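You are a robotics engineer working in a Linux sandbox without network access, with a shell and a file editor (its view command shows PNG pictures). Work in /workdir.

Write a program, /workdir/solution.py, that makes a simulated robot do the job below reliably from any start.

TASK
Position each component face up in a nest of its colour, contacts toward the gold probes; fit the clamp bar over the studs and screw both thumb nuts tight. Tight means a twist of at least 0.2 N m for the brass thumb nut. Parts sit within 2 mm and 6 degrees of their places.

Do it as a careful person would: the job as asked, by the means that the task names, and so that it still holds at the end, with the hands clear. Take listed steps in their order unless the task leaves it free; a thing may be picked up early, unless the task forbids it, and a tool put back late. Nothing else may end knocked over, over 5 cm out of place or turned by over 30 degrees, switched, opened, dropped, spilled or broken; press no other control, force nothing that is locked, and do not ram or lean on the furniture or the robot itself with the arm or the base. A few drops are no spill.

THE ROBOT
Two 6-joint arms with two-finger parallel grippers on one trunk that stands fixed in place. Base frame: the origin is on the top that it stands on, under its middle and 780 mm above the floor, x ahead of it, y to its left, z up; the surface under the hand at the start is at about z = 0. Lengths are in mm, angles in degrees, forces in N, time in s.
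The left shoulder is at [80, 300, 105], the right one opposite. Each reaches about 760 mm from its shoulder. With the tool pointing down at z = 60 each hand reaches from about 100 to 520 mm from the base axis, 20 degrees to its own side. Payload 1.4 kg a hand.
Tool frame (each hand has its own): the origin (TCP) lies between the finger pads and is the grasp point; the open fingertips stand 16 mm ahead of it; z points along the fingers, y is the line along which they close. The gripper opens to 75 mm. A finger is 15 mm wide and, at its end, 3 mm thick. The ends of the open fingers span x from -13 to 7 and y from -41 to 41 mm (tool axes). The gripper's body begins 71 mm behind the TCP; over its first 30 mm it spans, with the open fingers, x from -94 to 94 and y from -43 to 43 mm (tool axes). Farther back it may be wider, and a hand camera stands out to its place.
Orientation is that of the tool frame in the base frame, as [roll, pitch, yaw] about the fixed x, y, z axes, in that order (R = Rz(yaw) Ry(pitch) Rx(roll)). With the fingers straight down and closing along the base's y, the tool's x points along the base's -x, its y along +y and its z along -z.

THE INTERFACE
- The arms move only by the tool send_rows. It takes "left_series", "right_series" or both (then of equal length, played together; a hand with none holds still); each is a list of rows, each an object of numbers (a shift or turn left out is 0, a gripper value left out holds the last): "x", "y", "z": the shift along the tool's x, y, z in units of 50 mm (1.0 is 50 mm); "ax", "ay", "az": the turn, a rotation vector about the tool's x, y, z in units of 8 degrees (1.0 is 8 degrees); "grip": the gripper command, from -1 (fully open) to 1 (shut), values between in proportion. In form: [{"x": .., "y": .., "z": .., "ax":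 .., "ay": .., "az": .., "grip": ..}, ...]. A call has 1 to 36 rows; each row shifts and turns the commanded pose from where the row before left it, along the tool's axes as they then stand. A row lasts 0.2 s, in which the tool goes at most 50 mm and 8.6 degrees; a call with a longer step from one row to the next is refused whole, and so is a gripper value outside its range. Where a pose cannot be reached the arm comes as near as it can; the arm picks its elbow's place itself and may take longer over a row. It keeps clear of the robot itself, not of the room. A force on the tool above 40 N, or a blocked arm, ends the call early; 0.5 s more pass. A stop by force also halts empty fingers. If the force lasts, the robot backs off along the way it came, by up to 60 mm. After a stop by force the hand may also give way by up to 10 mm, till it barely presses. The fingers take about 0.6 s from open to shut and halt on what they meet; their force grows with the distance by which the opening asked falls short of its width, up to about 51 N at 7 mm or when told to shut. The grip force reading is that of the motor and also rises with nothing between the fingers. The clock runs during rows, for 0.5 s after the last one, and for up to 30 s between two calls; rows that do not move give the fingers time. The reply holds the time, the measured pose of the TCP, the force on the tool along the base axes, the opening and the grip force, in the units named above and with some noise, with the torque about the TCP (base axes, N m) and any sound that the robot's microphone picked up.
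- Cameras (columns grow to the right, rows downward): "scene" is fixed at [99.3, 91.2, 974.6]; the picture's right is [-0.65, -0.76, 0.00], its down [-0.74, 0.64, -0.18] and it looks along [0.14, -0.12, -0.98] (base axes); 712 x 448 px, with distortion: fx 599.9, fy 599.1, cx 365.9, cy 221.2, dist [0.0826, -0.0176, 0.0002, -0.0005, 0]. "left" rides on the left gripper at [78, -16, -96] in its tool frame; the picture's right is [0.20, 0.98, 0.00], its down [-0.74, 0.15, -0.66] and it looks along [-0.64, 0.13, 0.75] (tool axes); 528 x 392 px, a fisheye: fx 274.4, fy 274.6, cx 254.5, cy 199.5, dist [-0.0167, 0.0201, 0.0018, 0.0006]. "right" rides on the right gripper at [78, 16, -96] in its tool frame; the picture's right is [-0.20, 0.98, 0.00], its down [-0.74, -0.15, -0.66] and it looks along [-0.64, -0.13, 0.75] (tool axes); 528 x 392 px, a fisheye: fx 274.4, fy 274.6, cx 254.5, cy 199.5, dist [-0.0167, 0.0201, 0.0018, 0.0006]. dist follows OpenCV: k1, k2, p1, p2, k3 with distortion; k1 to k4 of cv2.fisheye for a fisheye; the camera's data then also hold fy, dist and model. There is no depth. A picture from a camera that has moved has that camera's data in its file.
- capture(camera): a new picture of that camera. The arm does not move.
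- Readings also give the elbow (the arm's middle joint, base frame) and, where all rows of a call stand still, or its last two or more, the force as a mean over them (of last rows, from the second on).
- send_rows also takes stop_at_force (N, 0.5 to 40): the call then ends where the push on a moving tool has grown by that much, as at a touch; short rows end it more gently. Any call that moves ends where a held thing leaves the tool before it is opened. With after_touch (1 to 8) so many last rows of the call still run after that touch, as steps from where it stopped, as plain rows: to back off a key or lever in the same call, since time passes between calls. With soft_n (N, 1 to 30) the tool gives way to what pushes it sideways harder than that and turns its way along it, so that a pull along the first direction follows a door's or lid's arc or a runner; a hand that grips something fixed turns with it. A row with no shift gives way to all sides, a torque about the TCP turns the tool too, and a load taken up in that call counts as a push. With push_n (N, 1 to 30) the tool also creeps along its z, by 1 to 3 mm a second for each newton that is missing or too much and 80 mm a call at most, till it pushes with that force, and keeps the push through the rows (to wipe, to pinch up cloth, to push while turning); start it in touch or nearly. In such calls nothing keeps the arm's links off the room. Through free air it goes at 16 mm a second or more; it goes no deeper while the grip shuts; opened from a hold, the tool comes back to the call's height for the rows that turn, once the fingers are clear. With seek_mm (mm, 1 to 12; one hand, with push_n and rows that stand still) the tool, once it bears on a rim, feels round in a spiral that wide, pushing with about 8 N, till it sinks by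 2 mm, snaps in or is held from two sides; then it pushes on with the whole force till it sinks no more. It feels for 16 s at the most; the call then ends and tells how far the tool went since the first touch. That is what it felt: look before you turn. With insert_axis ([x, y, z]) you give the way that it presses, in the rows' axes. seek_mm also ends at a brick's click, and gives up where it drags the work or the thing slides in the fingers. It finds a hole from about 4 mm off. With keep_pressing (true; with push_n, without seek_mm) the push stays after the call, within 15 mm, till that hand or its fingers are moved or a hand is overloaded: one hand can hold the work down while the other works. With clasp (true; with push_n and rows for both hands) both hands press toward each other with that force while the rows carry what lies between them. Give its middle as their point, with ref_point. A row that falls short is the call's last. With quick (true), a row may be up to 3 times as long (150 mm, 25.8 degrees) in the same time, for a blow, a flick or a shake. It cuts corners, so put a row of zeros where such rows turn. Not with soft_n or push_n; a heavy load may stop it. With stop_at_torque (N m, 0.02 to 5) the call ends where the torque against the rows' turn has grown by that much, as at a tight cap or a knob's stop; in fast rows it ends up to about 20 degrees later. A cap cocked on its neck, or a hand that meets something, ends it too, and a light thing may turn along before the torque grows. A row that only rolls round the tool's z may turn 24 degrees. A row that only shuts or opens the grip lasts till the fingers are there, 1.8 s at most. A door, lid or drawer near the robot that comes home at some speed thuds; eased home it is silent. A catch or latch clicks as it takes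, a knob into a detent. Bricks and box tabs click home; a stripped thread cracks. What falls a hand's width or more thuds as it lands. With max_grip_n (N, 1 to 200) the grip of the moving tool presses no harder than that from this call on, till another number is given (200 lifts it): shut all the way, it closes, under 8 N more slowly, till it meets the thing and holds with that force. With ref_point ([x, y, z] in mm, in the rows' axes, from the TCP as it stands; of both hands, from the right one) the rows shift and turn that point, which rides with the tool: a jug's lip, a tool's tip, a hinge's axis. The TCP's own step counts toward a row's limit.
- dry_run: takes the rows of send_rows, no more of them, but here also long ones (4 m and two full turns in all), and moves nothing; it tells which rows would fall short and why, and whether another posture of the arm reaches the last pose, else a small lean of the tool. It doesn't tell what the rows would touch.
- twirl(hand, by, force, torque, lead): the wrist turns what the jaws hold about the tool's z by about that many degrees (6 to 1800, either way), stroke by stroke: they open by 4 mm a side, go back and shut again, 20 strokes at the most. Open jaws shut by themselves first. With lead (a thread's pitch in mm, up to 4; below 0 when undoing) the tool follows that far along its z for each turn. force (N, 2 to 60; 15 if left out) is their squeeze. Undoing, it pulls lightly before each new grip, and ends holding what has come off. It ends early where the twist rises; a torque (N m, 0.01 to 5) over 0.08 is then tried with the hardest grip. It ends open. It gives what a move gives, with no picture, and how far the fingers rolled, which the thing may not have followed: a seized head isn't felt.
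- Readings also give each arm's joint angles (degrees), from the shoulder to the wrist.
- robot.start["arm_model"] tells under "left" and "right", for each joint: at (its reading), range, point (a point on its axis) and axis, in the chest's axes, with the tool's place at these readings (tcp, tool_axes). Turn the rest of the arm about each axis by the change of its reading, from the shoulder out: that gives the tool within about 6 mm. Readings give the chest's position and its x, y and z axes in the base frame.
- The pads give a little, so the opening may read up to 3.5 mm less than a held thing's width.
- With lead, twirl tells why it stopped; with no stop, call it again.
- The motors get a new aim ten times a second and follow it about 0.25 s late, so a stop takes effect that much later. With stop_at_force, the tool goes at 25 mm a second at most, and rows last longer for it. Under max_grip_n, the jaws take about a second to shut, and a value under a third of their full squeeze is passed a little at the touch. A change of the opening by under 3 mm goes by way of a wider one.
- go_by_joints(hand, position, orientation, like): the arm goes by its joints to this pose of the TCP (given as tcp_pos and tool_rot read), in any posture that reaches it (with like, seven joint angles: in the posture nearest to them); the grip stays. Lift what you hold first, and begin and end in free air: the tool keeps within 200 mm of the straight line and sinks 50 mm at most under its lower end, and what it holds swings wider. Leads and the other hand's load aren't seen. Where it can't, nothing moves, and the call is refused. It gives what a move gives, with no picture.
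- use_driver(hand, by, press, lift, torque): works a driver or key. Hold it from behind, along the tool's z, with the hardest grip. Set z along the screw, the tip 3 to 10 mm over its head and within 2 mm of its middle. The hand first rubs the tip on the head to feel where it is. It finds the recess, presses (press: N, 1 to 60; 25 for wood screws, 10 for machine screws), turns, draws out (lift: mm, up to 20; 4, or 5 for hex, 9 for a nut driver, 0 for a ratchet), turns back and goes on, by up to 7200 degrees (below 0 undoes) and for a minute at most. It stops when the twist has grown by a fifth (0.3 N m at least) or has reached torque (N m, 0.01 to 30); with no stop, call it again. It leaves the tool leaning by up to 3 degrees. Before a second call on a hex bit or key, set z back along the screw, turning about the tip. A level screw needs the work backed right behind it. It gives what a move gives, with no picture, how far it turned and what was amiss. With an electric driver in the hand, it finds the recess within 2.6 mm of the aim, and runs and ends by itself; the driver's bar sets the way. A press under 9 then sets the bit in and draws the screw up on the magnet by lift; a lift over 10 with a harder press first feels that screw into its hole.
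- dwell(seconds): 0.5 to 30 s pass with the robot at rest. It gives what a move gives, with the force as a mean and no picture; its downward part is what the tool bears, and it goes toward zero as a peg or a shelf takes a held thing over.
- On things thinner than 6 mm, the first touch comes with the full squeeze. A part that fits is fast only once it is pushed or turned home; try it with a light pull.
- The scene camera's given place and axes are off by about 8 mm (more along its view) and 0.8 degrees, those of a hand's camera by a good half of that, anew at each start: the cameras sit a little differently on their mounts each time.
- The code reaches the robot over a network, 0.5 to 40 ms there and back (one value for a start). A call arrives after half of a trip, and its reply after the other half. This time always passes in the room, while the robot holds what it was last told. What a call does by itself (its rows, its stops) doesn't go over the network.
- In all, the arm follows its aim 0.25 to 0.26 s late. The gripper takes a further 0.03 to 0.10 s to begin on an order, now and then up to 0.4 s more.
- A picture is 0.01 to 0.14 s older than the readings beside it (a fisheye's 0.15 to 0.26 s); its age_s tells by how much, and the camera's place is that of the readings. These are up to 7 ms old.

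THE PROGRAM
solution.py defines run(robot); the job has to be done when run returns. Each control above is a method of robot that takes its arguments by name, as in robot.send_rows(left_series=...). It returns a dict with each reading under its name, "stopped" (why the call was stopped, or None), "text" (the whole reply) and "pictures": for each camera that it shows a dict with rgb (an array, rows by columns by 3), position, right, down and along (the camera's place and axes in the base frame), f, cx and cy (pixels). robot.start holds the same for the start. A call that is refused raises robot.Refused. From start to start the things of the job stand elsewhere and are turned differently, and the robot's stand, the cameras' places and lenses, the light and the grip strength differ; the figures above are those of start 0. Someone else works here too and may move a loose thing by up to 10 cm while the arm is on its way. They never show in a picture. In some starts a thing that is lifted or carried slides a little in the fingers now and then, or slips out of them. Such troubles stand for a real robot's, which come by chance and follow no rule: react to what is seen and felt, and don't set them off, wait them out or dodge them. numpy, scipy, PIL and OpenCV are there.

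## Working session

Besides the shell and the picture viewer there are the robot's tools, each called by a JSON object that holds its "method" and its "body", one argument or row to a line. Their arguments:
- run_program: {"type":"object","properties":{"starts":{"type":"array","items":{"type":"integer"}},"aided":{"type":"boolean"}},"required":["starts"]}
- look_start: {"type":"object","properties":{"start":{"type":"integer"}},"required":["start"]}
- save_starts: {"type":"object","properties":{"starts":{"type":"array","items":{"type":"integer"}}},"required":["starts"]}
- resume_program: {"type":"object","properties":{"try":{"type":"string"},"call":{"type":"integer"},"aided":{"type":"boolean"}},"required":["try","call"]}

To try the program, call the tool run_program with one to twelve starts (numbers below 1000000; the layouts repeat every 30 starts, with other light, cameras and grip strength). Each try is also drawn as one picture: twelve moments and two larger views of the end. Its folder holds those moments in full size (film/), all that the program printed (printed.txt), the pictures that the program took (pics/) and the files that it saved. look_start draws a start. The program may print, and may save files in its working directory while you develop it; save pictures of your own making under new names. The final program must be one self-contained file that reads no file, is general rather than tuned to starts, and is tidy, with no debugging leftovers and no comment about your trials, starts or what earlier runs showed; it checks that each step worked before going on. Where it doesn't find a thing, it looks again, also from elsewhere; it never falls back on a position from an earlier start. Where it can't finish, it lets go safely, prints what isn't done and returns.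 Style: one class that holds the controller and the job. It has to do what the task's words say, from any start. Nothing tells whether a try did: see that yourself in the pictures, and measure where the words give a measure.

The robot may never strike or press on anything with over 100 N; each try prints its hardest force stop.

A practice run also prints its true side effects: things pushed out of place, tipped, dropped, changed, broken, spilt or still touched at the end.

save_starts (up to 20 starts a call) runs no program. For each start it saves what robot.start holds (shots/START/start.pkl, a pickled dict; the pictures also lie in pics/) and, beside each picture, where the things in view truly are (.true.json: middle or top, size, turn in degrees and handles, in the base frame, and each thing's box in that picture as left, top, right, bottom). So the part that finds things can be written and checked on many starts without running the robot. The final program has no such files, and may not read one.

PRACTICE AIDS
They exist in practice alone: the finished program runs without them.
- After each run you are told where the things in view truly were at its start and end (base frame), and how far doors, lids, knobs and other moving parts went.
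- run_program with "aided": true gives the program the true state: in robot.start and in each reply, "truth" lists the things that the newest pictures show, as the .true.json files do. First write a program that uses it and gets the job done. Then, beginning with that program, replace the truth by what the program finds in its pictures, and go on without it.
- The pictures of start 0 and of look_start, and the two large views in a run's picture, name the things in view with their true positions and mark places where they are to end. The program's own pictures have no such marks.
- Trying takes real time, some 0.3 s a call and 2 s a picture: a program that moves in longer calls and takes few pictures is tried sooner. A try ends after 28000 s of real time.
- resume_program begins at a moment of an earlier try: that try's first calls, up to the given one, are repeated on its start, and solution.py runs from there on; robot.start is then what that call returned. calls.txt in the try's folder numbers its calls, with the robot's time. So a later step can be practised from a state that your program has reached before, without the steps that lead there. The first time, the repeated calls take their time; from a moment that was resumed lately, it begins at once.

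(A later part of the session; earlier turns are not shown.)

```bash
cd /workdir && sed -n 1,520p solution.py
```

```text
"""Seat six components in the test fixture, fit the clamp bar and tighten both thumb nuts.

Lengths are in mm and angles in degrees. A pose is a 4 x 4 matrix in the world frame: the base
frame, tied to where the scene camera shows the fixture. Each hand is calibrated against the
fixture and its own fingers, and every grasp and fit is then guided by that hand's camera.
A thing's own frame has its origin in the middle of its underside.
"""
import contextlib
import itertools
from types import SimpleNamespace as Record

import cv2
import numpy as np
from numpy.linalg import inv, norm
from scipy.optimize import least_squares
from scipy.spatial.transform import Rotation
from scipy.special import erf

# The fixture: x runs through the studs, the probes stand along y = 0.
PLATE = np.array([91.7, 51.8, 17.5])        # half length, half width, top
NEST = np.array([15.3, 16.3])               # half sizes of a nest block
NEST_FLOOR, GUIDE_TOP = 26.0, 29.2
NESTS = [(x, y) for x in (-42.0, 0.0, 42.0) for y in (-22.6, 22.6)]
STUD_X, COLLAR_TOP, STUD_TOP = 76.0, 32.6, 57.0

# The loose parts: half length, half width, top. The fingers close along a part's y.
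# A component that lies upturned is plain black and does not show which way is its length.
SIZE = {"component": np.array([13.0, 12.0, 6.0]),
        "upturned": np.array([12.2, 12.2, 6.0]),
        "bar": np.array([88.0, 20.0, 10.0]),
        "nut": np.array([13.0, 13.0, 17.0])}
# On a component, whose contacts lie toward its -x: from x, to x, half width.
LABEL, CONTACT = (-7.1, 12.1, 11.12), (-13.0, -8.55, 1.85)
LABEL_TOP, CONTACT_PITCH = 6.6, 7.0
# The rims of a thumb nut: radius and height.
HUB, HEAD = [(7.0, 0.0), (7.0, 6.0)], [(12.1, 6.0), (12.5, 6.5), (12.5, 16.5), (12.1, 17.0)]
HOLE_RADIUS, BAR_HOLE = 3.1, 3.3

# Colours: range of hue, least saturation, and a typical RGB value.
COLOURS = {"red": (-20, 15, 0.45, (170, 48, 42)),
           "yellow": (40, 62, 0.6, (200, 162, 40)),
           "blue": (205, 240, 0.4, (45, 80, 155)),
           "green": (100, 143, 0.34, (45, 110, 58))}
NEST_COLOURS, BIN_COLOURS = ("red", "yellow", "blue"), ("green", "red")
BIN = np.array([75.0, 50.0, 60.0])          # the bins beside the parts: half length, half width, top

# The +y finger of a shut gripper, in tool axes: three cross-sections from the tip upward.
FINGER = np.array([[5.9, 0, 13.9], [6.4, 2.7, 14.5], [-4.0, 2.2, 13.0], [-4.6, 0, 13.8],
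                   [4.7, 0, -12.1], [6.5, 7.6, -13.3], [-19.0, 7.0, -10.0], [-18.9, 0.3, -1.4],
                   [9.7, 0, -58.0], [6.6, 25.4, -56.0], [-38.0, 18.0, -42.0], [-45.9, 0.3, -42.0]])
# The undersides of the gripper's body and of its camera: middle and half sizes.
UNDERSIDES = [((-44, 0, -62), (50, 45)), ((78, 0, -80), (16, 32))]
TIP = 14.5                                  # fingertips ahead of the TCP
FULL_OPENING = 75.0
STRAIGHT_ELBOW = 20.0                       # the elbow is kept bent beyond this reading
LENS_BLUR = 1.2                             # pixels
UP = np.array([0.0, 0.0, 1.0])


class Trouble(Exception):
    """A step did not work out."""


# ------------------------------------------------------------------------------- geometry

def pose(x=0.0, y=0.0, z=0.0, rx=0.0, ry=0.0, rz=0.0):
    """The pose with this shift and rotation vector."""
    result = np.eye(4)
    result[:3, :3] = cv2.Rodrigues(np.radians([rx, ry, rz]))[0]
    result[:3, 3] = x, y, z
    return result


def unpose(frame):
    """Shift and rotation vector of a pose."""
    return np.r_[frame[:3, 3], Rotation.from_matrix(frame[:3, :3]).as_rotvec(degrees=True)]


def apply(frame, points):
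    return np.asarray(points, float) @ frame[:3, :3].T + frame[:3, 3]


def unit(vectors):
    return vectors / (norm(vectors, axis=-1, keepdims=True) + 1e-12)


def wrap(angle):
    return (angle + 180) % 360 - 180


def yaw_of(frame):
    return np.degrees(np.arctan2(frame[1, 0], frame[0, 0]))


def tilt_of(frame):
    return np.degrees(np.arccos(np.clip(frame[2, 2], -1, 1)))


def between(start, end, share):
    return start @ pose(*unpose(inv(start) @ end) * share)


def corners(size):
    return np.array(list(itertools.product((-size[0], size[0]), (-size[1], size[1]), (0, size[2]))))


def circle(count):
    angles = np.arange(count) * 2 * np.pi / count
    return np.c_[np.cos(angles), np.sin(angles), np.zeros(count)]


def clearance(points, solids):
    """How far points stay from upright convex solids (below 0: how deep they are in one)."""
    ways = np.r_[circle(120), [UP]].T
    reaches = points @ ways
    return min(((reaches - (solid @ ways).max(0)).max(1).min() for solid in solids), default=np.inf)


def longest_run(values, test):
    """The longest stretch of consecutive values that pass a test."""
    return max((list(run) for passed, run in itertools.groupby(values, test) if passed), key=len, default=[])


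def refine(residuals, found, prior, spread, noise, rounds=3, worth=50):
    """Robust Gauss-Newton steps on a pose that is expected within spread of prior.

    All residuals together count as no more than worth independent ones.
    """
    spread = np.asarray(spread, float)
    for _ in range(rounds):
        now = residuals(found)
        slope = np.array([residuals(found @ pose(*step)) - now for step in np.eye(6) * 0.02]) / 0.02
        weighted = slope / (noise ** 2 + now ** 2) * min(1.0, worth / max(len(now), 1))
        pull = weighted @ now + unpose(inv(prior) @ found) / spread ** 2
        found = found @ pose(*-np.linalg.solve(weighted @ slope.T + np.diag(spread ** -2), pull))
    return found


# -------------------------------------------------------------------------------- cameras

def given_pose(picture):
    """The camera's pose as the robot reports it."""
    frame = pose(*picture["position"])
    axes = np.c_[picture["right"], picture["down"], picture["along"]]
    frame[:3, :3] = Rotation.from_matrix(axes).as_matrix()
    return frame


def make_view(picture, frame, balance=1.0):
    """A picture with its pose, its linear light and a mask of the pixels that show the room."""
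    rgb = (np.asarray(picture["rgb"]) / 255 * balance).astype(np.float32)
    free = np.zeros(rgb.shape[:2], np.uint8)
    free[4:-4, 4:-4] = 1
    return Record(lens=picture, pose=frame, rgb=rgb, light=rgb ** 2.2, free=free,
                  on_hand=picture["model"] == "fisheye")


def pixels(view, points):
    """Where world points appear in the picture."""
    lens, k = view.lens, view.lens["dist"]
    x, y, z = np.moveaxis(apply(inv(view.pose), points), -1, 0)
    if view.on_hand:
        radius = np.hypot(x, y) + 1e-9
        angle = np.arctan2(radius, z)
        scale = angle * np.polyval([k[3], k[2], k[1], k[0], 1], angle ** 2) / radius
        u, v = x * scale, y * scale
    else:
        x, y = x / z, y / z
        square = x * x + y * y
        scale = np.polyval([k[4], k[1], k[0], 1], square)
        u = x * scale + 2 * k[2] * x * y + k[3] * (square + 2 * x * x)
        v = y * scale + 2 * k[3] * x * y + k[2] * (square + 2 * y * y)
    return np.stack([lens["f"] * u + lens["cx"], lens["fy"] * v + lens["cy"]], -1)


def rays(view, spots):
    """World directions of the lines of sight through pixels."""
    lens = view.lens
    matrix = np.array([[lens["f"], 0, lens["cx"]], [0, lens["fy"], lens["cy"]], [0, 0, 1]])
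    model = cv2.fisheye if view.on_hand else cv2
    flat = model.undistortPoints(np.array(spots, float).reshape(-1, 1, 2), matrix,
                                 np.array(lens["dist"], float)).reshape(-1, 2)
    return np.c_[flat, np.ones(len(flat))] @ view.pose[:3, :3].T


def on_plane(view, directions, plane):
    """Where lines of sight meet the z = 0 plane of a pose, in that pose's x and y."""
    eye = apply(inv(plane), view.pose[:3, 3])
    directions = directions @ plane[:3, :3]
    return eye[:2] - directions[:, :2] * (abs(eye[2]) / np.minimum(directions[:, 2:] * np.sign(eye[2]), -1e-3))


def sample(image, spots):
    """Interpolated values of an image at pixels."""
    spots = np.asarray(spots, np.float32)
    grid = spots.reshape(len(spots), -1, 2)
    values = cv2.remap(image, grid[..., 0], grid[..., 1], cv2.INTER_LINEAR)
    return values.reshape(spots.shape[:-1] + image.shape[2:])


def plane_grid(half_x, half_y, step):
    x, y = np.meshgrid(np.arange(-half_x, half_x + step / 2, step),
                       np.arange(-half_y, half_y + step / 2, step))
    return np.stack([x, y, np.zeros_like(x)], -1)


def masked(view, solids, margin=3):
    """The view without the pixels that these convex solids cover."""
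    free = view.free.copy()
    for points in solids:
        points = (points[:, None] + points[None]).reshape(-1, 3) / 2
        hull = cv2.convexHull(np.round(pixels(view, points)).astype(np.int32))
        cv2.fillConvexPoly(free, hull, 0)
        cv2.polylines(free, [hull], True, 0, max(2 * margin, 1))
    return Record(**{**vars(view), "free": free})


def brass_mask(rgb):
    """The pixels that show brass, in light or shade, with its glints."""
    warm, blue = np.minimum(rgb[..., 0], rgb[..., 1]), rgb[..., 2]
    brass = ((warm - blue) / np.clip(warm + blue, 0.15, 0.8) > 0.26).astype(np.uint8)
    glints = (warm > 0.75) & (cv2.morphologyEx(blue, cv2.MORPH_TOPHAT, np.ones((15, 15))) > 0.15)
    return cv2.morphologyEx(brass | glints & cv2.dilate(brass, np.ones((9, 9))), cv2.MORPH_CLOSE, np.ones((5, 5)))


def colour_mask(rgb, colour):
    smooth = cv2.GaussianBlur(rgb, (0, 0), 0.7)
    if colour == "brass":
        return brass_mask(smooth)
    if colour == "black":
        value = smooth.max(-1)
        return ((value < 0.75 * np.median(value)) & (np.ptp(smooth, axis=-1) < 0.045)).astype(np.uint8)
    low, high, least, _ = COLOURS[colour]
    hue, saturation, value = cv2.split(cv2.cvtColor(smooth, cv2.COLOR_RGB2HSV))
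    return (((hue - low) % 360 < high - low) & (saturation > least) & (value > 0.12)).astype(np.uint8)


# ------------------------------------------------------------------------------- outlines
# An outline is a set of edge points in a thing's frame, each with the edge's direction, the
# direction out of the thing, and the colour weights that fall across it (zeros: any change).

def outline(points, along, outward, weights=(0, 0, 0)):
    return np.stack(np.broadcast_arrays(points, along, outward, weights), 1).astype(float)


def flat_outline(points, outward, weights=(0, 0, 0)):
    return outline(points, np.cross(outward, UP), outward, weights)


def rectangle(centre, half, shares, weights=(0, 0, 0)):
    """Outline of a level rectangle, with points at these shares of each half side."""
    sides = [(np.array(out), np.cross(out, UP)) for out in ((1, 0, 0), (-1, 0, 0), (0, 1, 0), (0, -1, 0))]
    return np.concatenate([
        flat_outline(centre + (out + np.outer(shares, along)) * [half[0], half[1], 0], out, weights)
        for out, along in sides])


def chroma(colour):
    """Colour weights that give this colour a high value and any grey none."""
    typical = (np.array(COLOURS[colour][3]) / 255) ** 2.2
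    return unit(typical - typical.mean())


def edge_pixels(view, frame, edges):
    """Pixels of an outline, and its outward normals in the picture."""
    points, along, outward, _ = np.moveaxis(edges, 1, 0)
    spots = pixels(view, apply(frame, points))
    normals = unit(pixels(view, apply(frame, points + 0.1 * along)) - spots)[:, ::-1] * [1, -1]
    side = ((pixels(view, apply(frame, points + 0.1 * outward)) - spots) * normals).sum(1)
    return spots, normals * np.sign(side)[:, None]


def find_edges(view, spots, normals, weights, reach):
    """Offsets along the normals to the strongest edge within reach, and which are real edges."""
    steps = np.arange(-reach - 1.5, reach + 1.6, 0.5)
    lines = spots[:, None] + steps[:, None] * normals[:, None]
    across = (normals[:, ::-1] * [1, -1])[:, None]
    smooth = cv2.GaussianBlur(view.light, (0, 0), 0.7)
    profile = sum(sample(smooth, lines + shift * across) for shift in (-1, 0, 1)) / 3
    fall, steps = profile[:, :-4] - profile[:, 4:], steps[3:-3]
    score = np.where(weights.any(1)[:, None], (fall * weights[:, None]).sum(-1), norm(fall, axis=-1))
    before, here, after = score[:, :-2], score[:, 1:-1], score[:, 2:]
    strength = here / np.sqrt(profile[:, 3:-3].mean(-1) + 0.005) * ((here >= before) & (here >= after))
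    best = np.arange(len(spots)), np.argmax(strength * np.exp(-0.5 * (steps / reach) ** 2), 1)
    bend = np.minimum((before - 2 * here + after)[best], -1e-9)
    return steps[best[1]] + np.clip(0.25 * (before - after)[best] / bend, -1, 1), strength[best] > 0.035


def fit_outline(view, edges_at, prior, spread, reaches=(8, 4, 2)):
    """Fit a pose to the picture's edges. Gives it with the share and number of points that agree."""
    found = prior
    for reach in reaches:
        edges = edges_at(found)
        spots, normals = edge_pixels(view, found, edges)
        shown = sample(view.free, spots) > 0 if len(edges) else np.zeros(0, bool)
        if shown.sum() < 12:
            return prior, 0.0, 0
        edges, spots, normals = edges[shown], spots[shown], normals[shown]
        offsets, real = find_edges(view, spots, normals, edges[:, 3], reach)
        points, seen, normals = edges[real, 0], (spots + offsets[:, None] * normals)[real], normals[real]

        def residuals(frame):
            return ((pixels(view, apply(frame, points)) - seen) * normals).sum(1)

        found = refine(residuals, found, prior, spread, reach / 5)
    agree = int((np.abs(residuals(found)) < 0.9).sum())
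    return found, agree / shown.sum(), agree


# -------------------------------------------------------------------------------- fingers

def finger_solids(opening):
    """The fingers as four convex pieces, in tool axes."""
    return [(FINGER[first:first + 8] + [0, opening / 2, 0]) * [1, side, 1]
            for side in (-1, 1) for first in (0, 4)]


def with_tips_at(tool, point):
    """A tool pose, shifted to have its fingertips at a point."""
    return pose(*point - apply(tool, TIP * UP)) @ tool


def hand_points(opening):
    """Points all over the fingers, and points all over the rest of the hand's underside."""
    fingers = [solid[:, None] * share + solid * (1 - share)
               for solid in finger_solids(opening) for share in (0.25, 0.5)]
    rest = [(plane_grid(*half, 10) + middle).reshape(-1, 3) for middle, half in UNDERSIDES]
    return np.reshape(fingers, (-1, 3)), np.concatenate(rest)


def finger_outline(view, tool, opening):
    pieces = []
    for solid in finger_solids(opening):
        seen = apply(inv(view.pose) @ tool, solid)
        hull = cv2.convexHull((seen[:, :2] / seen[:, 2:]).astype(np.float32), returnPoints=False).ravel()
        for a, b in zip(hull, np.roll(hull, -1)):
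            if a // 4 != b // 4 or solid[[a, b], 2].min() > 0:
                count = int(norm(solid[b] - solid[a]) / 2.5) + 2
                points = solid[a] + np.outer((np.arange(count) + 0.5) / count, solid[b] - solid[a])
                points = points[points[:, 2] > -40]
                pieces.append(outline(points, unit(solid[b] - solid[a]), unit(points - solid.mean(0)),
                                      -unit(np.ones(3))))
    return np.concatenate(pieces)


def fit_mount(view, opening):
    """The camera's true pose in the tool frame, from a view posed at its nominal place there."""
    edges = finger_outline(view, np.eye(4), opening)
    normals = edge_pixels(view, np.eye(4), edges)[1]
    shifts = np.array(list(itertools.product(np.arange(-15, 15.1, 1.5), repeat=3)))
    spots = pixels(view, edges[:, 0] + shifts[:, None])
    smooth = cv2.GaussianBlur(view.rgb, (0, 0), 1.0)
    rise = sample(smooth, spots + 2.5 * normals) - sample(smooth, spots - 2.5 * normals)
    start = pose(*shifts[np.clip(rise, -0.03, 0.08).sum((1, 2)).argmax()])
    tool, share, _ = fit_outline(view, lambda frame: finger_outline(view, frame, opening), start,
                                 [5, 5, 5, 0.3, 0.3, 0.3], (6, 3, 2))
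    return inv(tool) @ view.pose, share


# -------------------------------------------------------------------------------- fixture

def blobs(view, colour, height):
    """Patches of a colour as they would lie at this height: centre, short and long side, fill."""
    mask = colour_mask(view.rgb, colour) & view.free
    width = 5 if view.on_hand else 3
    mask = cv2.morphologyEx(mask, cv2.MORPH_OPEN, np.ones((width, width), np.uint8))
    found = []
    for contour in cv2.findContours(mask, cv2.RETR_EXTERNAL, cv2.CHAIN_APPROX_NONE)[0]:
        rim = contour[:, 0] + 0.5 * unit(contour[:, 0] - contour[:, 0].mean(0))
        rim = on_plane(view, rays(view, rim), pose(z=height)).astype(np.float32)
        centre, sides, _ = cv2.minAreaRect(rim)
        found.append(Record(colour=colour, centre=np.array(centre), short=min(sides), long=max(sides),
                            fill=cv2.contourArea(rim) / max(sides[0] * sides[1], 1), contour=contour[:, 0]))
    return found


def spot_fixture(view, near=None, covered=False):
    """The fixture's rough pose from the pattern of its nests, or None.

    Of the two poses that fit, it is the one turned more like near. Covered means that the bar is on.
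    """
    centres = np.array([blob.centre for colour in NEST_COLOURS for blob in blobs(view, colour, NEST_FLOOR)
                        if blob.short > (12 if covered else 22) and 25 < blob.long < 52])
    nests, centres = np.array(NESTS) @ [1, 1.28j if covered else 1j], centres.reshape(-1, 2) @ [1, 1j]
    patterns = [a + (nests - first) * (b - a) / (second - first) for a, b in itertools.permutations(centres, 2)
                for first, second in itertools.combinations(nests, 2) if 0.85 < abs((b - a) / (second - first)) < 1.15]
    if not patterns:
        return None
    misses = min((np.abs(each[:, None] - centres).clip(max=10) for each in patterns),
                 key=lambda each: each.min(1).sum())
    if misses.min(1).sum() >= 30:
        return None
    nests, centres = (points[rows] for points, rows in zip((nests, centres), np.nonzero(misses < 10)))
    turn = np.exp(1j * np.angle(np.vdot(nests - nests.mean(), centres)))
    middle = centres.mean() - turn * nests.mean()
    found = pose(middle.real, middle.imag, rz=np.angle(turn, deg=True))
    return found @ pose(rz=180 * (near is not None and abs(yaw_of(inv(near) @ found)) > 90))


def align_nests(view, fixture, colours):
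    """The fixture's pose, shifted to where the view shows the outer ends of its nests."""
    shifts, patch, score = plane_grid(46, 46, 2).reshape(-1, 1, 3), plane_grid(14, 7, 3.5).reshape(-1, 3), 0
    for (x, y), colour in zip(NESTS, colours):
        points = shifts + apply(fixture, patch + [x, 1.35 * y, GUIDE_TOP])
        score = score + sample(colour_mask(view.rgb, colour), pixels(view, points)).mean(1)
    return pose(*shifts[score >= 0.95 * score.max()].mean((0, 1))) @ fixture


def nest_colours(view, fixture):
    floors = [pixels(view, apply(fixture @ pose(x, y, NEST_FLOOR), plane_grid(9, 9, 3))) for x, y in NESTS]
    masks = {colour: colour_mask(view.rgb, colour) for colour in NEST_COLOURS}
    return [max(masks, key=lambda colour: sample(masks[colour], floor).sum()) for floor in floors]


def white_balance(view, fixture):
    """Channel gains that make the fixture's plate grey."""
    points = rectangle(PLATE[2] * UP, (78, 46), np.linspace(-1, 1, 15))[:, 0]
    colours = sample(cv2.blur(view.rgb, (3, 3)), pixels(view, apply(fixture, points))) + 1e-3
    return np.clip(np.median(colours.mean(1, keepdims=True) / colours, 0), 0.8, 1.25)


def behind_boxes(points, eye, boxes):
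    """Which points are hidden from the eye by boxes, each a lowest and a highest corner."""
    crossings = (np.asarray(boxes, float)[None] - points[:, None, None]) / (eye - points + 1e-9)[:, None, None]
    enter, leave = crossings.min(2).max(-1), crossings.max(2).min(-1)
    return ((leave > enter) & (leave > 0.004)).any(1)


def box(x, y, bottom, size):
    return [[x - size[0], y - size[1], bottom], [x + size[0], y + size[1], bottom + size[2]]]


def fixture_outline(view, frame, colours, loaded):
    """The edges of the plate and the nests that show; loaded lists the boxes of what is on them.

    The top of a wall that faces the camera is easily taken for its foot, so it counts less or not at all.
    """
    def facing(edges):
        return ((eye - edges[:, 0]) * edges[:, 2]).sum(1) > 2.5

    eye = apply(inv(frame), view.pose[:3, 3])
    plate = rectangle(PLATE[2] * UP, PLATE, np.linspace(-0.95, 0.95, 26))
    pieces = [plate[~facing(plate)], plate[facing(plate)][::3]]
    boxes = [box(0, 0, 0, (60, 4, 29))] + list(loaded)
    for side in (-1, 1):
        boxes += [box(side * STUD_X, 0, 0, (9, 9, COLLAR_TOP + 1)), box(side * STUD_X, 0, 0, (5, 5, STUD_TOP))]
    for (x, y), colour in zip(NESTS, colours):
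        boxes += [box(x, y, 0, (*NEST, NEST_FLOOR)), box(x, 0, 27, (9, 10, 4))]
        tops = [rectangle((x, y, GUIDE_TOP), NEST + 0.2, (-0.85, -0.75, 0.75, 0.85), chroma(colour))]
        if all(norm(np.mean(each, 0)[:2] - (x, y)) > 1 for each in loaded):
            tops.append(rectangle((x, y, NEST_FLOOR), NEST, np.linspace(-0.36, 0.36, 7), chroma(colour)))
        lacking = np.eye(3)[np.argmin(COLOURS[colour][3])]
        foot = rectangle((x, y, PLATE[2]), NEST, np.linspace(-0.8, 0.8, 7), -lacking)
        pieces += [top[~facing(top)] for top in tops] + [foot[facing(foot)]]
    edges = np.concatenate(pieces)
    return edges[~behind_boxes(edges[:, 0] + 0.05 * edges[:, 2], eye, boxes)]


# ---------------------------------------------------------------------------------- parts

def hull_points(kind):
    """Points whose convex hull is the part."""
    if kind != "nut":
        return corners(SIZE[kind])
    return np.concatenate([circle(16) * r + z * UP for r, z in HUB + HEAD])


def at_rest(view, kind, frame):
    """A loose part's fitted pose, made level if it nearly is, and drawn nearer if it is in the table.

    So is any component, whose label looks a little smaller than it is.
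    """
    frame = pose(*frame[:3, 3], rz=yaw_of(frame)) if tilt_of(frame) < 4 else frame
    sight = view.pose[:3, 3] - frame[:3, 3]
    sunk = max(2.2 * (kind == "component"), -5.0 - apply(frame, hull_points(kind))[:, 2].min())
    return pose(*sight * sunk / sight[2]) @ frame


def pixels_within(view, rim, share):
    """The pixels inside a rim of world points, or None if less than a share of them show the room."""
    hull = cv2.convexHull(np.round(pixels(view, rim)).astype(np.int32))
    spots = np.argwhere(cv2.fillConvexPoly(np.zeros_like(view.free), hull, 1) & view.free)[:, ::-1]
    return spots if len(spots) > max(80, share * cv2.contourArea(hull)) else None


def component_pattern(points, blur, eye):
    """The shapes that make up a component's top at these points, each with a colour of its own.

    They are the body, the contacts, the label with its shading, and what lies beyond three sides.
    """
    def band(axis, low, high, wall=0.0, depth=0.0):
        slope = eye[axis] / eye[2]
        low, high = low + min(slope, 0) * wall, high + max(slope, 0) * wall
        at = points[:, axis] - slope * depth
        return (erf((at - low) / blur[:, axis]) - erf((at - high) / blur[:, axis])) / 2

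    length, width, height = SIZE["component"]
    x, y = points.T / width
    label = band(0, *LABEL[:2]) * band(1, -LABEL[2], LABEL[2])
    contacts = band(0, *CONTACT[:2]) * sum(band(1, at - CONTACT[2], at + CONTACT[2])
                                           for at in (-CONTACT_PITCH, 0, CONTACT_PITCH))
    along = band(0, -length, length, height, LABEL_TOP - height)
    across = band(1, -width, width, height, LABEL_TOP - height)
    shapes = [np.ones(len(x)), contacts, contacts * y]
    shapes += [label * x ** i * y ** j for i in range(3) for j in range(5 - 2 * i)]
    for beyond, way in ((1 - across) * (y < 0), x), ((1 - across) * (y > 0), x), (across * (1 - along) * (x > 0), y):
        shapes += [beyond, beyond * way, beyond * way ** 2]
    return np.transpose(shapes)


def component_match(view, around, blur):
    """A function that tells how the pixels near a pose differ from a component at some pose.

    Glints and edges in what lies beyond the component count only up to a limit.
    """
    length, width, _ = SIZE["component"] + blur + 0.5
    rim = [[x, y, LABEL_TOP] for x in (CONTACT[0] + 1.8, length) for y in (-width, width)]
    spots = pixels_within(view, apply(around, rim), 0.6)
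    if spots is None:
        return None
```

```bash
cd /workdir && sed -n 520,960p solution.py
```

```text
        return None
    columns, rows = spots.T
    light = cv2.GaussianBlur(view.light, (0, 0), np.sqrt(blur ** 2 - LENS_BLUR ** 2) + 0.01)[rows, columns]
    top = pose(z=LABEL_TOP)
    sight, beside, below = (rays(view, spots + step) for step in ((0, 0), (1, 0), (0, 1)))
    here, beside, below = (on_plane(view, lines, around @ top) for lines in (sight, beside, below))
    widths = np.hypot(beside - here, below - here) * blur * np.sqrt(2)
    eye = apply(inv(around @ top), view.pose[:3, 3])
    limit = np.where(np.abs(here).max(1, keepdims=True) > SIZE["component"][1], blur ** 2 / 2, np.inf)

    def match(frame):
        pattern = component_pattern(on_plane(view, sight, frame @ top), widths, eye)
        colours = np.linalg.solve(pattern.T @ pattern + 1e-3 * np.eye(pattern.shape[1]), pattern.T @ light)
        return np.clip((light - pattern @ colours) / np.sqrt(light.var(0).mean() + 1e-9), -limit, limit).ravel()

    return match


def contact_colours(view, frame, shifts=(0, 0, 0)):
    """The colours of a component's contacts and of the gaps between them, for each shift of its pose."""
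    points = apply(frame, [[np.mean(CONTACT[:2]), y * CONTACT_PITCH, LABEL_TOP] for y in (-1, 0, 1, -0.5, 0.5)])
    return np.split(sample(view.rgb, pixels(view, np.expand_dims(shifts, -2) + points)), [3], -2)


def contact_contrast(view, frame, shifts=(0, 0, 0)):
    """How much whiter the dullest of a component's contacts shows than the gaps between them."""
    contacts, gaps = contact_colours(view, frame, shifts)
    return contacts.min((-1, -2)) - gaps.min(-1).mean(-1)


def white_on_black(view, frame):
    """Whether a component's contacts show plainly, unlike the gold probes over an empty nest."""
    contacts, gaps = contact_colours(view, frame)
    return contacts.min() - gaps.max(-1).mean() > 0.18


def bar_outline():
    """The bar's sides and holes, and a little of its ends, which are easily taken for the plate's."""
    size = SIZE["bar"]
    sides = rectangle(size[2] * UP, size, np.linspace(-0.92, 0.92, 24))[48:]
    ends = rectangle(size[2] * UP, size, np.linspace(-0.8, 0.8, 5))[:10]
    holes = [flat_outline(circle(20) * BAR_HOLE + [x, 0, size[2]], -circle(20), unit(np.ones(3)))
             for x in (-STUD_X, STUD_X)]
    return np.concatenate([sides, ends] + holes)


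def grey_share(view, frame):
    """How much of a bar's top at this pose shows grey, unlike the nests and probes that it is to cover."""
    spots = pixels(view, apply(frame, plane_grid(60, 14, 4) + SIZE["bar"][2] * UP))
    top, shown = sample(view.rgb, spots), sample(view.free, spots) > 0
    return np.sum(shown & (top.min(-1) > 0.72 * top.max(-1))) / max(shown.sum(), 1)


def colour_share(view, spots, colour):
    """How much of each pixel has this colour, with the blur at its edges unmixed."""
    (left, top), (right, bottom) = spots.min(0), spots.max(0) + 1
    light = view.light[top:bottom, left:right]
    mask = colour_mask(view.rgb, colour)[top:bottom, left:right]
    disc = cv2.getStructuringElement(cv2.MORPH_ELLIPSE, (5, 5))
    inner, outer = cv2.erode(mask, disc), cv2.erode(1 - mask, disc)
    own, other = (cv2.GaussianBlur(light * region[..., None], (0, 0), 2)
                  / (cv2.GaussianBlur(region * 1.0, (0, 0), 2)[..., None] + 1e-9) for region in (inner, outer))
    share = ((light - other) * (own - other)).sum(-1) / (((own - other) ** 2).sum(-1) + 1e-9)
    return np.clip(share, inner, 1 - outer)[spots[:, 1] - top, spots[:, 0] - left]


def covering(view, spots, blur):
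    """A function that tells how much of each of these pixels a convex solid at some pose covers."""
    ways = circle(32)[:, :2].T
    reaches = spots @ ways

    def cover(frame, points):
        outside = (reaches - (pixels(view, apply(frame, points)) @ ways).max(0)).max(1)
        return (1 - erf(outside / blur / np.sqrt(2))) / 2

    return cover


def nut_match(view, around, blur):
    """A function that tells how the pixels near a pose differ from a nut at some pose."""
    radius, _, top = SIZE["nut"]
    drums = [np.concatenate([circle(32) * r + z * UP for r, z in rims]) for rims in (HUB, HEAD)]
    rim = apply(around, top * 0.6 * UP) + circle(16) @ view.pose[:3, :3].T * (radius + 6)
    spots = pixels_within(view, rim, 0.3)
    if spots is None:
        return None
    face = pose(z=top * (apply(inv(around), view.pose[:3, 3])[2] > 0))
    seen, cover = colour_share(view, spots, "brass"), covering(view, spots, blur)
    middle = norm(on_plane(view, rays(view, spots), around @ face), axis=1) < 2 * HOLE_RADIUS
    if middle.any():
        light = view.light[spots[middle, 1], spots[middle, 0]].mean(-1)
        seen[middle] *= np.clip(1.6 * light / (np.percentile(light, 70) + 1e-6) - 0.4, 0, 1)

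    def match(frame):
        body = np.maximum(*(cover(frame, drum) for drum in drums))
        return (seen - body * (1 - cover(frame @ face, circle(16) * HOLE_RADIUS))) * 2

    return match


def upturned_match(view, around, blur):
    """A function that tells how the pixels near a pose differ from an upturned component at some pose."""
    spots = pixels_within(view, apply(around, corners(SIZE["upturned"] + [6, 6, 0])), 0.6)
    if spots is None:
        return None
    seen, cover = colour_share(view, spots, "black"), covering(view, spots, blur)
    return lambda frame: (seen - cover(frame, corners(SIZE["upturned"]))) * 2


def fit_part(view, kind, prior, spread):
    """A part's pose near prior, and how well the picture bears it out, from 0 to 1."""
    if kind == "bar":
        found, share, _ = fit_outline(view, lambda frame: bar_outline(), prior, spread)
        return found, share * (grey_share(view, found) > 0.75)
    found = prior
    for blur, worth in ((2.5, 100), (LENS_BLUR, 1000), (LENS_BLUR, 1000)):
        match = {"component": component_match, "upturned": upturned_match, "nut": nut_match}[kind](view, found, blur)
        if match is None:
            return prior, 0.0
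        found = refine(match, found, prior, spread, blur / 8, rounds=5, worth=worth)
    faint_contacts = kind == "component" and view.on_hand and contact_contrast(view, found) < 0.02
    return found, 1 - np.mean(match(found) ** 2) - 0.2 * faint_contacts


def best_fit(fits):
    return max(fits, key=lambda fit: fit[1])


def guess_components(view, colour, height):
    """Poses with the label on a patch of its colour, which on the fixture may merge with a nest."""
    guesses, mask, raised = [], colour_mask(view.rgb, colour), height > PLATE[2]
    for blob in blobs(view, colour, height + LABEL_TOP):
        if blob.short < 13 or blob.long > (90 if raised else 36):
            continue
        play = blob.long // 2 - 8 if raised and blob.long > 29 else 0
        middles = plane_grid(play, play, 1.5).reshape(-1, 3) + [*blob.centre, height]
        if play:
            middles = middles[sample(mask, pixels(view, middles[:, None] + circle(8) * 7 + LABEL_TOP * UP)).all(1)]
        turns = [pose(rz=yaw) @ pose(-np.mean(LABEL[:2])) for yaw in range(0, 360, 5) if len(middles)]
        contrast = np.array([contact_contrast(view, turn, middles) for turn in turns])
        while np.isfinite(contrast).any():
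            turn, middle = np.unravel_index(contrast.argmax(), contrast.shape)
            if not play or contrast.max() > 0.05:
                guesses.append(pose(*middles[middle]) @ turns[turn])
            contrast[:, norm(middles - middles[middle], axis=1) < 15] = -np.inf
    return guesses


def guess_bars(view, height):
    """Poses at which two dark spots on plain grey lie as far apart as the bar's holes."""
    grid = plane_grid(300, 550, 1.0) + [300, 150, height + SIZE["bar"][2]]
    spots = pixels(view, grid)
    flat = sample(view.rgb, spots)
    grey = cv2.GaussianBlur(flat.mean(-1), (0, 0), 1.2)
    ring = cv2.circle(np.zeros((17, 17), np.uint8), (8, 8), 8, 1)
    least, most = cv2.erode(grey, ring), cv2.dilate(grey, ring)
    tint = cv2.filter2D(flat, -1, ring / ring.sum())
    depth = (least - grey) / (most + 1e-3) * (tint.min(-1) > 0.72 * tint.max(-1)) * sample(view.free, spots)
    peaks = (depth > 0.12) & (depth == cv2.dilate(depth, np.ones((9, 9))))
    guesses = [pose(*(a + b)[:2] / 2, height, rz=np.degrees(np.arctan2(b[1] - a[1], b[0] - a[0])))
               for a, b in itertools.combinations(grid[peaks], 2) if abs(norm(b - a) - 2 * STUD_X) < 9]
    return [guess for guess in guesses if grey_share(view, guess) > 0.9]


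def guess_parts(view, kind, colour, height):
    """Rough poses of whatever in the picture could be such a part lying at this height."""
    if kind == "component":
        return guess_components(view, colour, height)
    if kind == "bar":
        return guess_bars(view, height)
    return [pose(*blob.centre, height) for blob in blobs(view, colour, height + 0.75 * SIZE[kind][2])
            if 17 < blob.short and blob.long < 45]


def unevenness(view, frame):
    """How far the picture is from showing a smooth top on a nut at this pose; a usual value if edge on."""
    facing = unit(apply(inv(frame), view.pose[:3, 3]))[2]
    if facing < 0.3:
        return 0.025 * (facing > -0.6)
    spots = pixels(view, apply(frame, [circle(24) * radius + SIZE["nut"][2] * UP for radius in (5.5, 7, 8.5, 10)]))
    red = sample(cv2.GaussianBlur(view.rgb[..., 0], (0, 0), 0.7), spots)
    return np.mean(np.abs(np.diff(np.log(red + 0.03), 2, axis=0)) * sample(view.free, spots).all(0))


def lying_nut(view, guess):
    """The pose and quality of a nut that may stand, be tipped over, or lie on its side or its head."""
    def fit(start, spread=(5, 5, 2, 0.1, 0.1, 0.1)):
        frame, quality = fit_part(view, "nut", guess @ start, spread)
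        return frame, quality - unevenness(view, frame)

    found, quality = fit(pose())
    if 0.4 < quality < 0.925:
        others = [fit(pose(z=9, rz=yaw) @ pose(ry=tilt) @ pose(z=-11), (3, 3, 3, 12, 6, 12))
                  for tilt in (47, 90) for yaw in range(0, 360, 60)]
        other, better = best_fit(others + [fit(pose(z=SIZE["nut"][2], ry=180))])
        if better > quality + 0.02:
            return other @ pose(rz=np.degrees(np.arctan2(other[2, 1], other[2, 0]))), better
    return found, quality


def lying_upturned(view, guess):
    """The pose and quality of a component that lies face down; black parts that show contacts are none."""
    found, quality = best_fit(fit_part(view, "upturned", guess @ pose(rz=yaw), [5, 5, 0.5, 0.3, 0.3, 15])
                              for yaw in (0, 30, 60))
    contrast = [contact_contrast(view, found @ pose(rz=yaw), plane_grid(6, 6, 1)) for yaw in range(0, 360, 5)]
    return found, quality * (np.max(contrast) < 0.15)


def locate(view, kind, guess):
    """The pose of a loose part from a rough guess, and the quality of that fit."""
    if kind in ("nut", "upturned"):
        return lying_nut(view, guess) if kind == "nut" else lying_upturned(view, guess)
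    return fit_part(view, kind, guess, [5, 5, 3, 8, 8, 10])


def bare_mask(view, ground):
    """The pixels that show nothing but table, whose colour is ground, or plain green mat."""
    smooth = cv2.GaussianBlur(view.rgb, (0, 0), 1.2) + 0.02
    like_table = (norm(unit(smooth) - unit(ground), axis=-1) < 0.09) & (norm(smooth, axis=-1) > 0.28 * norm(ground))
    hue, saturation, _ = cv2.split(cv2.cvtColor(smooth, cv2.COLOR_RGB2HSV))
    like_mat = (np.abs(hue - 148) < 22) & (np.abs(saturation - 0.3) < 0.15) & (colour_mask(view.rgb, "green") == 0)
    contrast = cv2.morphologyEx(np.log(smooth), cv2.MORPH_GRADIENT, np.ones((3, 3))).max(-1)
    return ((like_table | like_mat) & (contrast < 0.11)).astype(np.uint8) & view.free


def low_mask(view, ground, known):
    """The pixels that show no big thing other than the known solids."""
    things = masked(view, known).free & (1 - bare_mask(view, ground))
    things = cv2.morphologyEx(things, cv2.MORPH_OPEN, cv2.getStructuringElement(cv2.MORPH_ELLIPSE, (7, 7)))
    _, labels, stats, _ = cv2.connectedComponentsWithStats(things)
    things &= stats[labels, cv2.CC_STAT_AREA] > 2500
    return view.free & cv2.erode(1 - things, np.ones((7, 7)))


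def wall_angle(view, contour):
    """The yaw along and across which a bin's outline runs, where the picture's border does not cut it."""
    shown = sample(cv2.erode(view.free, np.ones((3, 3))), contour) > 0
    rim = on_plane(view, rays(view, contour), pose(z=BIN[2]))[shown] @ [1, 1j]
    steps = np.angle(rim[14:] - rim[:-14], deg=True)
    return min(range(90), key=lambda angle: np.abs(wrap(4 * (steps - angle))).clip(max=40).sum())


def bin_solids(view):
    """The bins as boxes, each on the ground that its silhouette covers at both foot and rim.

    What that lacks to a bin's size is added on the camera's side, where shade hides the foot.
    """
    solids = []
    for blob in (each for colour in BIN_COLOURS for each in blobs(view, colour, BIN[2])):
        if blob.short < 45 or blob.long < 80 or blob.fill < 0.45:
            continue
        foot, rim = (cv2.convexHull(on_plane(view, rays(view, blob.contour), pose(z=z)).astype(np.float32))
                     for z in (BIN[2] / 4, BIN[2]))
        area, ground = cv2.intersectConvexConvex(foot, rim)
        if area > 0:
            frame = pose(rz=wall_angle(view, blob.contour))
            ground = ground[:, 0] @ frame[:2, :2]
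            sides = np.ptp(ground, 0)
            frame = frame @ pose(*ground.min(0) + sides / 2, rz=90 * (sides[0] < sides[1]))
            size = np.array([max(sides) / 2, min(sides) / 2, BIN[2]])
            lack = np.clip(BIN - size, 0, 11)
            toward = np.sign(apply(inv(frame), view.pose[:3, 3]))
            solids.append(apply(frame, corners(size + lack) + lack * toward))
    return solids


# ----------------------------------------------------------------------------------- arms
# The robot's readings and commands follow its nominal model. An arm's errors (24 numbers: base
# pose, joint offsets, joint give per N m, tool pose) lead from those to the true pose.

def make_arm(start, hand):
    model, chest = start["arm_model"][hand], np.array(start["chest position"])
    moving = np.any(model["axis"], axis=1)
    home = pose(*chest + model["tcp"])
    home[:3, :3] = Rotation.from_matrix(np.transpose(model["tool_axes"])).as_matrix()
    command = read_pose(start, hand)
    return Record(hand=hand, moving=moving, home=home, command=command, parked=False,
                  at=np.array(model["at"])[moving], limits=np.array(model["range"])[moving],
                  points=np.array(model["point"])[moving] + chest, axes=unit(np.array(model["axis"])[moving]),
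                  mount=inv(command) @ given_pose(start["pictures"][hand]), balance=1.0,
                  errors=np.zeros(24), calibrated=False)


def read_pose(reading, hand):
    frame = pose(*reading[hand + "_tcp_pos"])
    frame[:3, :3] = Rotation.from_euler("xyz", reading[hand + "_tool_rot"], degrees=True).as_matrix()
    return frame


def turn_about(point, axis, angle):
    result = pose(0, 0, 0, *np.multiply(axis, angle))
    result[:3, 3] = point - result[:3, :3] @ point
    return result


def pointing_down(x=0.0, y=0.0, z=0.0, yaw=0.0):
    """A tool pose with the fingers straight down and the camera looking along yaw."""
    return pose(x, y, z, rz=yaw) @ pose(ry=180)


def bearing(arm, point):
    x, y = point[:2] - arm.points[0, :2]
    return np.degrees(np.arctan2(y, x))


def distance(arm, point):
    return norm(point[:2] - arm.points[0, :2])


def forward(arm, joints):
    """The nominal tool pose, with a point and the direction of each joint's axis."""
    moved, points, axes = np.eye(4), [], []
    for point, axis, angle in zip(arm.points, arm.axes, joints - arm.at):
        points.append(apply(moved, point))
        axes.append(moved[:3, :3] @ axis)
        moved = moved @ turn_about(point, axis, angle)
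    return moved @ arm.home, np.array(points), np.array(axes)


def inverse(arm, tool):
    """Joint angles for a nominal tool pose, and how far they are from a limit (below 0: no reach)."""
    wrist = apply(tool @ inv(arm.home), arm.points[-1])
    joints = np.array([bearing(arm, wrist) * arm.axes[0, 2], 10, 95, 70, 90, 0])
    joints[-1] = unpose(inv(forward(arm, joints)[0]) @ tool)[5] * (arm.axes[-1] @ arm.home[:3, 2])
    for _ in range(12):
        now, points, axes = forward(arm, joints)
        miss = np.r_[wrist - points[-1], unpose(tool @ inv(now))[3:]]
        if norm(miss) < 0.01:
            joints = wrap(joints)
            spare = np.r_[joints - arm.limits[:, 0], arm.limits[:, 1] - joints, joints[2] - STRAIGHT_ELBOW]
            return joints, spare.min()
        slopes = np.c_[np.radians(np.cross(axes, points[-1] - points)), axes]
        step = np.linalg.solve(slopes @ slopes.T + 1e-4 * np.eye(6), slopes @ miss)
        joints = joints + step * min(1.0, 30 / np.abs(step).max())
    return joints, -90.0


def posture(arm, tool):
    """A nominal tool pose with the joints' axes and the torque that gravity puts on them."""
    _, points, axes = forward(arm, inverse(arm, tool)[0])
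    centres = np.array([points[1:3].mean(0), points[2:4].mean(0), points[4], apply(tool, [10, 0, -100])])
    weights = np.outer([13, 10, 8, 8], -UP) / 1000
    torques = [np.cross(centres - point, weights)[first:].sum(0) @ axis
               for point, axis, first in zip(points, axes, (0, 0, 1, 2, 3, 3))]
    return Record(tool=tool, points=points, axes=axes, torques=np.array(torques))


def true_pose(stance, errors):
    base, offsets, give, tool = errors.reshape(4, 6)
    moved = pose(*base)
    for point, axis, angle in zip(stance.points, stance.axes, offsets + give * stance.torques):
        moved = moved @ turn_about(point, axis, angle)
    return moved @ stance.tool @ pose(*tool)


def nominal_pose(arm, goal):
    """The nominal tool pose at which the tool truly stands at goal."""
    tool = goal
    for _ in range(3):
        tool = tool @ inv(true_pose(posture(arm, tool), arm.errors)) @ goal
    return tool


def reach_margin(arm, goal):
    """How many degrees the joints have to spare with the tool at a true pose."""
    return inverse(arm, nominal_pose(arm, goal))[1] if distance(arm, goal[:3, 3]) < 620 else -90.0


def fit_errors(sightings):
    """An arm's errors from pairs of a posture and the true tool pose that was seen in it."""
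    spread = np.r_[[25, 25, 2, 0.15, 0.15, 1], [3] * 6, [0.4] * 6, [1, 1, 1, 0.3, 0.3, 0.3]]

    def residuals(scaled):
        misses = [unpose(inv(seen) @ true_pose(stance, scaled * spread)) for stance, seen in sightings]
        return np.r_[np.ravel(np.divide(misses, [0.5, 0.5, 0.5, 0.2, 0.2, 0.15])), scaled]

    return least_squares(residuals, np.zeros(24), loss="soft_l1", max_nfev=40).x * spread


# -------------------------------------------------------------------------------- the job

CLEAR = 74.0                                # fingers and load travel above this height
NEAREST = 155.0                             # and no nearer than this to the arm's base
DRAWN_IN = 190.0                            # this near to its base, an arm swings clear of everything
BACK = 330.0                                # farther ahead than this lies the back of the bench, with its machines
MOST_LEAN, STEEP_LEAN = 24.0, 36.0          # of the tool near the table; steep to right a fallen part
EDGE_LEAN = 47.0                            # toward the camera, to stand an upturned component on its edge
MOST_LEAD = np.array([7, 7, 10, 2.5, 2.5, 2.5])     # of the commanded pose over a blocked tool
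SNUG, TIGHT, FIRM = 0.16, 0.29, 0.4         # twists as read, in N m, with room for the joints' friction
BODY_TOUCH = 0.5                            # a tilting torque, in N m, that no touch at the fingertips gives
LEVELS = (2.0, 19.0, 31.0, 43.0, 55.0)      # at which a loose part may lie: on the table, on the fixture
ATTEMPTS = 8
SLACKS = (6.0, 8.0, 3.0, 0.0)               # room that the tool must have around a pose, attempt by attempt
# What a spot to put a part down on must offer, from the best to the least: bare ground around the
# part, and the terms wary and beyond under which the hand's risk there stays below a limit.
SPOT_DEMANDS = ((22, 10, 0, 0.12), (15, 10, 0, 0.12), (15, 10, BACK, 0.12), (15, 10, BACK + 25, 0.25),
                (13, 3, BACK + 25, 0.35))
# For each kind of part: the height of the fingertips above its underside, the quality of a fit
# that counts as seeing it, how far above its place it meets the guides or studs, and the heights
# above its place below which it is pressed in turn.
GRIP_HEIGHT = {"component": 0.7, "upturned": 0.0, "bar": 2.5, "nut": 7.5}
SURE = {"component": 0.85, "upturned": 0.65, "bar": 0.55, "nut": 0.85}
ENTRY = {"component": GUIDE_TOP - NEST_FLOOR, "bar": STUD_TOP - COLLAR_TOP,
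         "nut": STUD_TOP - COLLAR_TOP - SIZE["bar"][2]}
STAGES = {"component": [1.3], "bar": [21.0, 12.0, 2.0], "nut": [10.0]}
FACE = {"component": LABEL_TOP, "nut": 14.0}        # how high on a small part lies what the camera sees
GLARING_NUT = 0.55                          # the quality of a fit that a nut keeps even in glare


def make_part(kind, name, places, colour=None):
    """A part with the places, in the fixture's frame, of which it is to take one."""
    return Record(kind=kind, name=name, colour=colour, places=places, pose=None)


def lean_limit(tilt):
    """How far the tool may lean in taking up or setting down a part that is tilted so far."""
    return STEEP_LEAN if abs(tilt) > 52 else MOST_LEAN


class Job:
    """Drives the arms, one at a time, through the whole job."""

    def __init__(self, robot):
        self.robot = robot
        self.reading = robot.start
        self.arms = [make_arm(robot.start, hand) for hand in ("left", "right")]
        self.scene = None                   # the latest view of the scene camera
        self.ground = None                  # the table's colour
        self.fixture = None
        self.seen = None                    # the fixture as the hand that holds a part last saw it
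        self.colours = []                   # of the nests
        self.misses = []                    # the tool poses at which a pick or a fit failed
        self.held = None                    # the part in the hand
        self.fitted = []                    # the parts that are in their places
        self.upturned = make_part("upturned", "upturned component", [], "black")    # if one was lost
        self.verdicts = {}                  # whether an arm could go to a tool pose
        self.slack = SLACKS[0]

    # ---- moving
```

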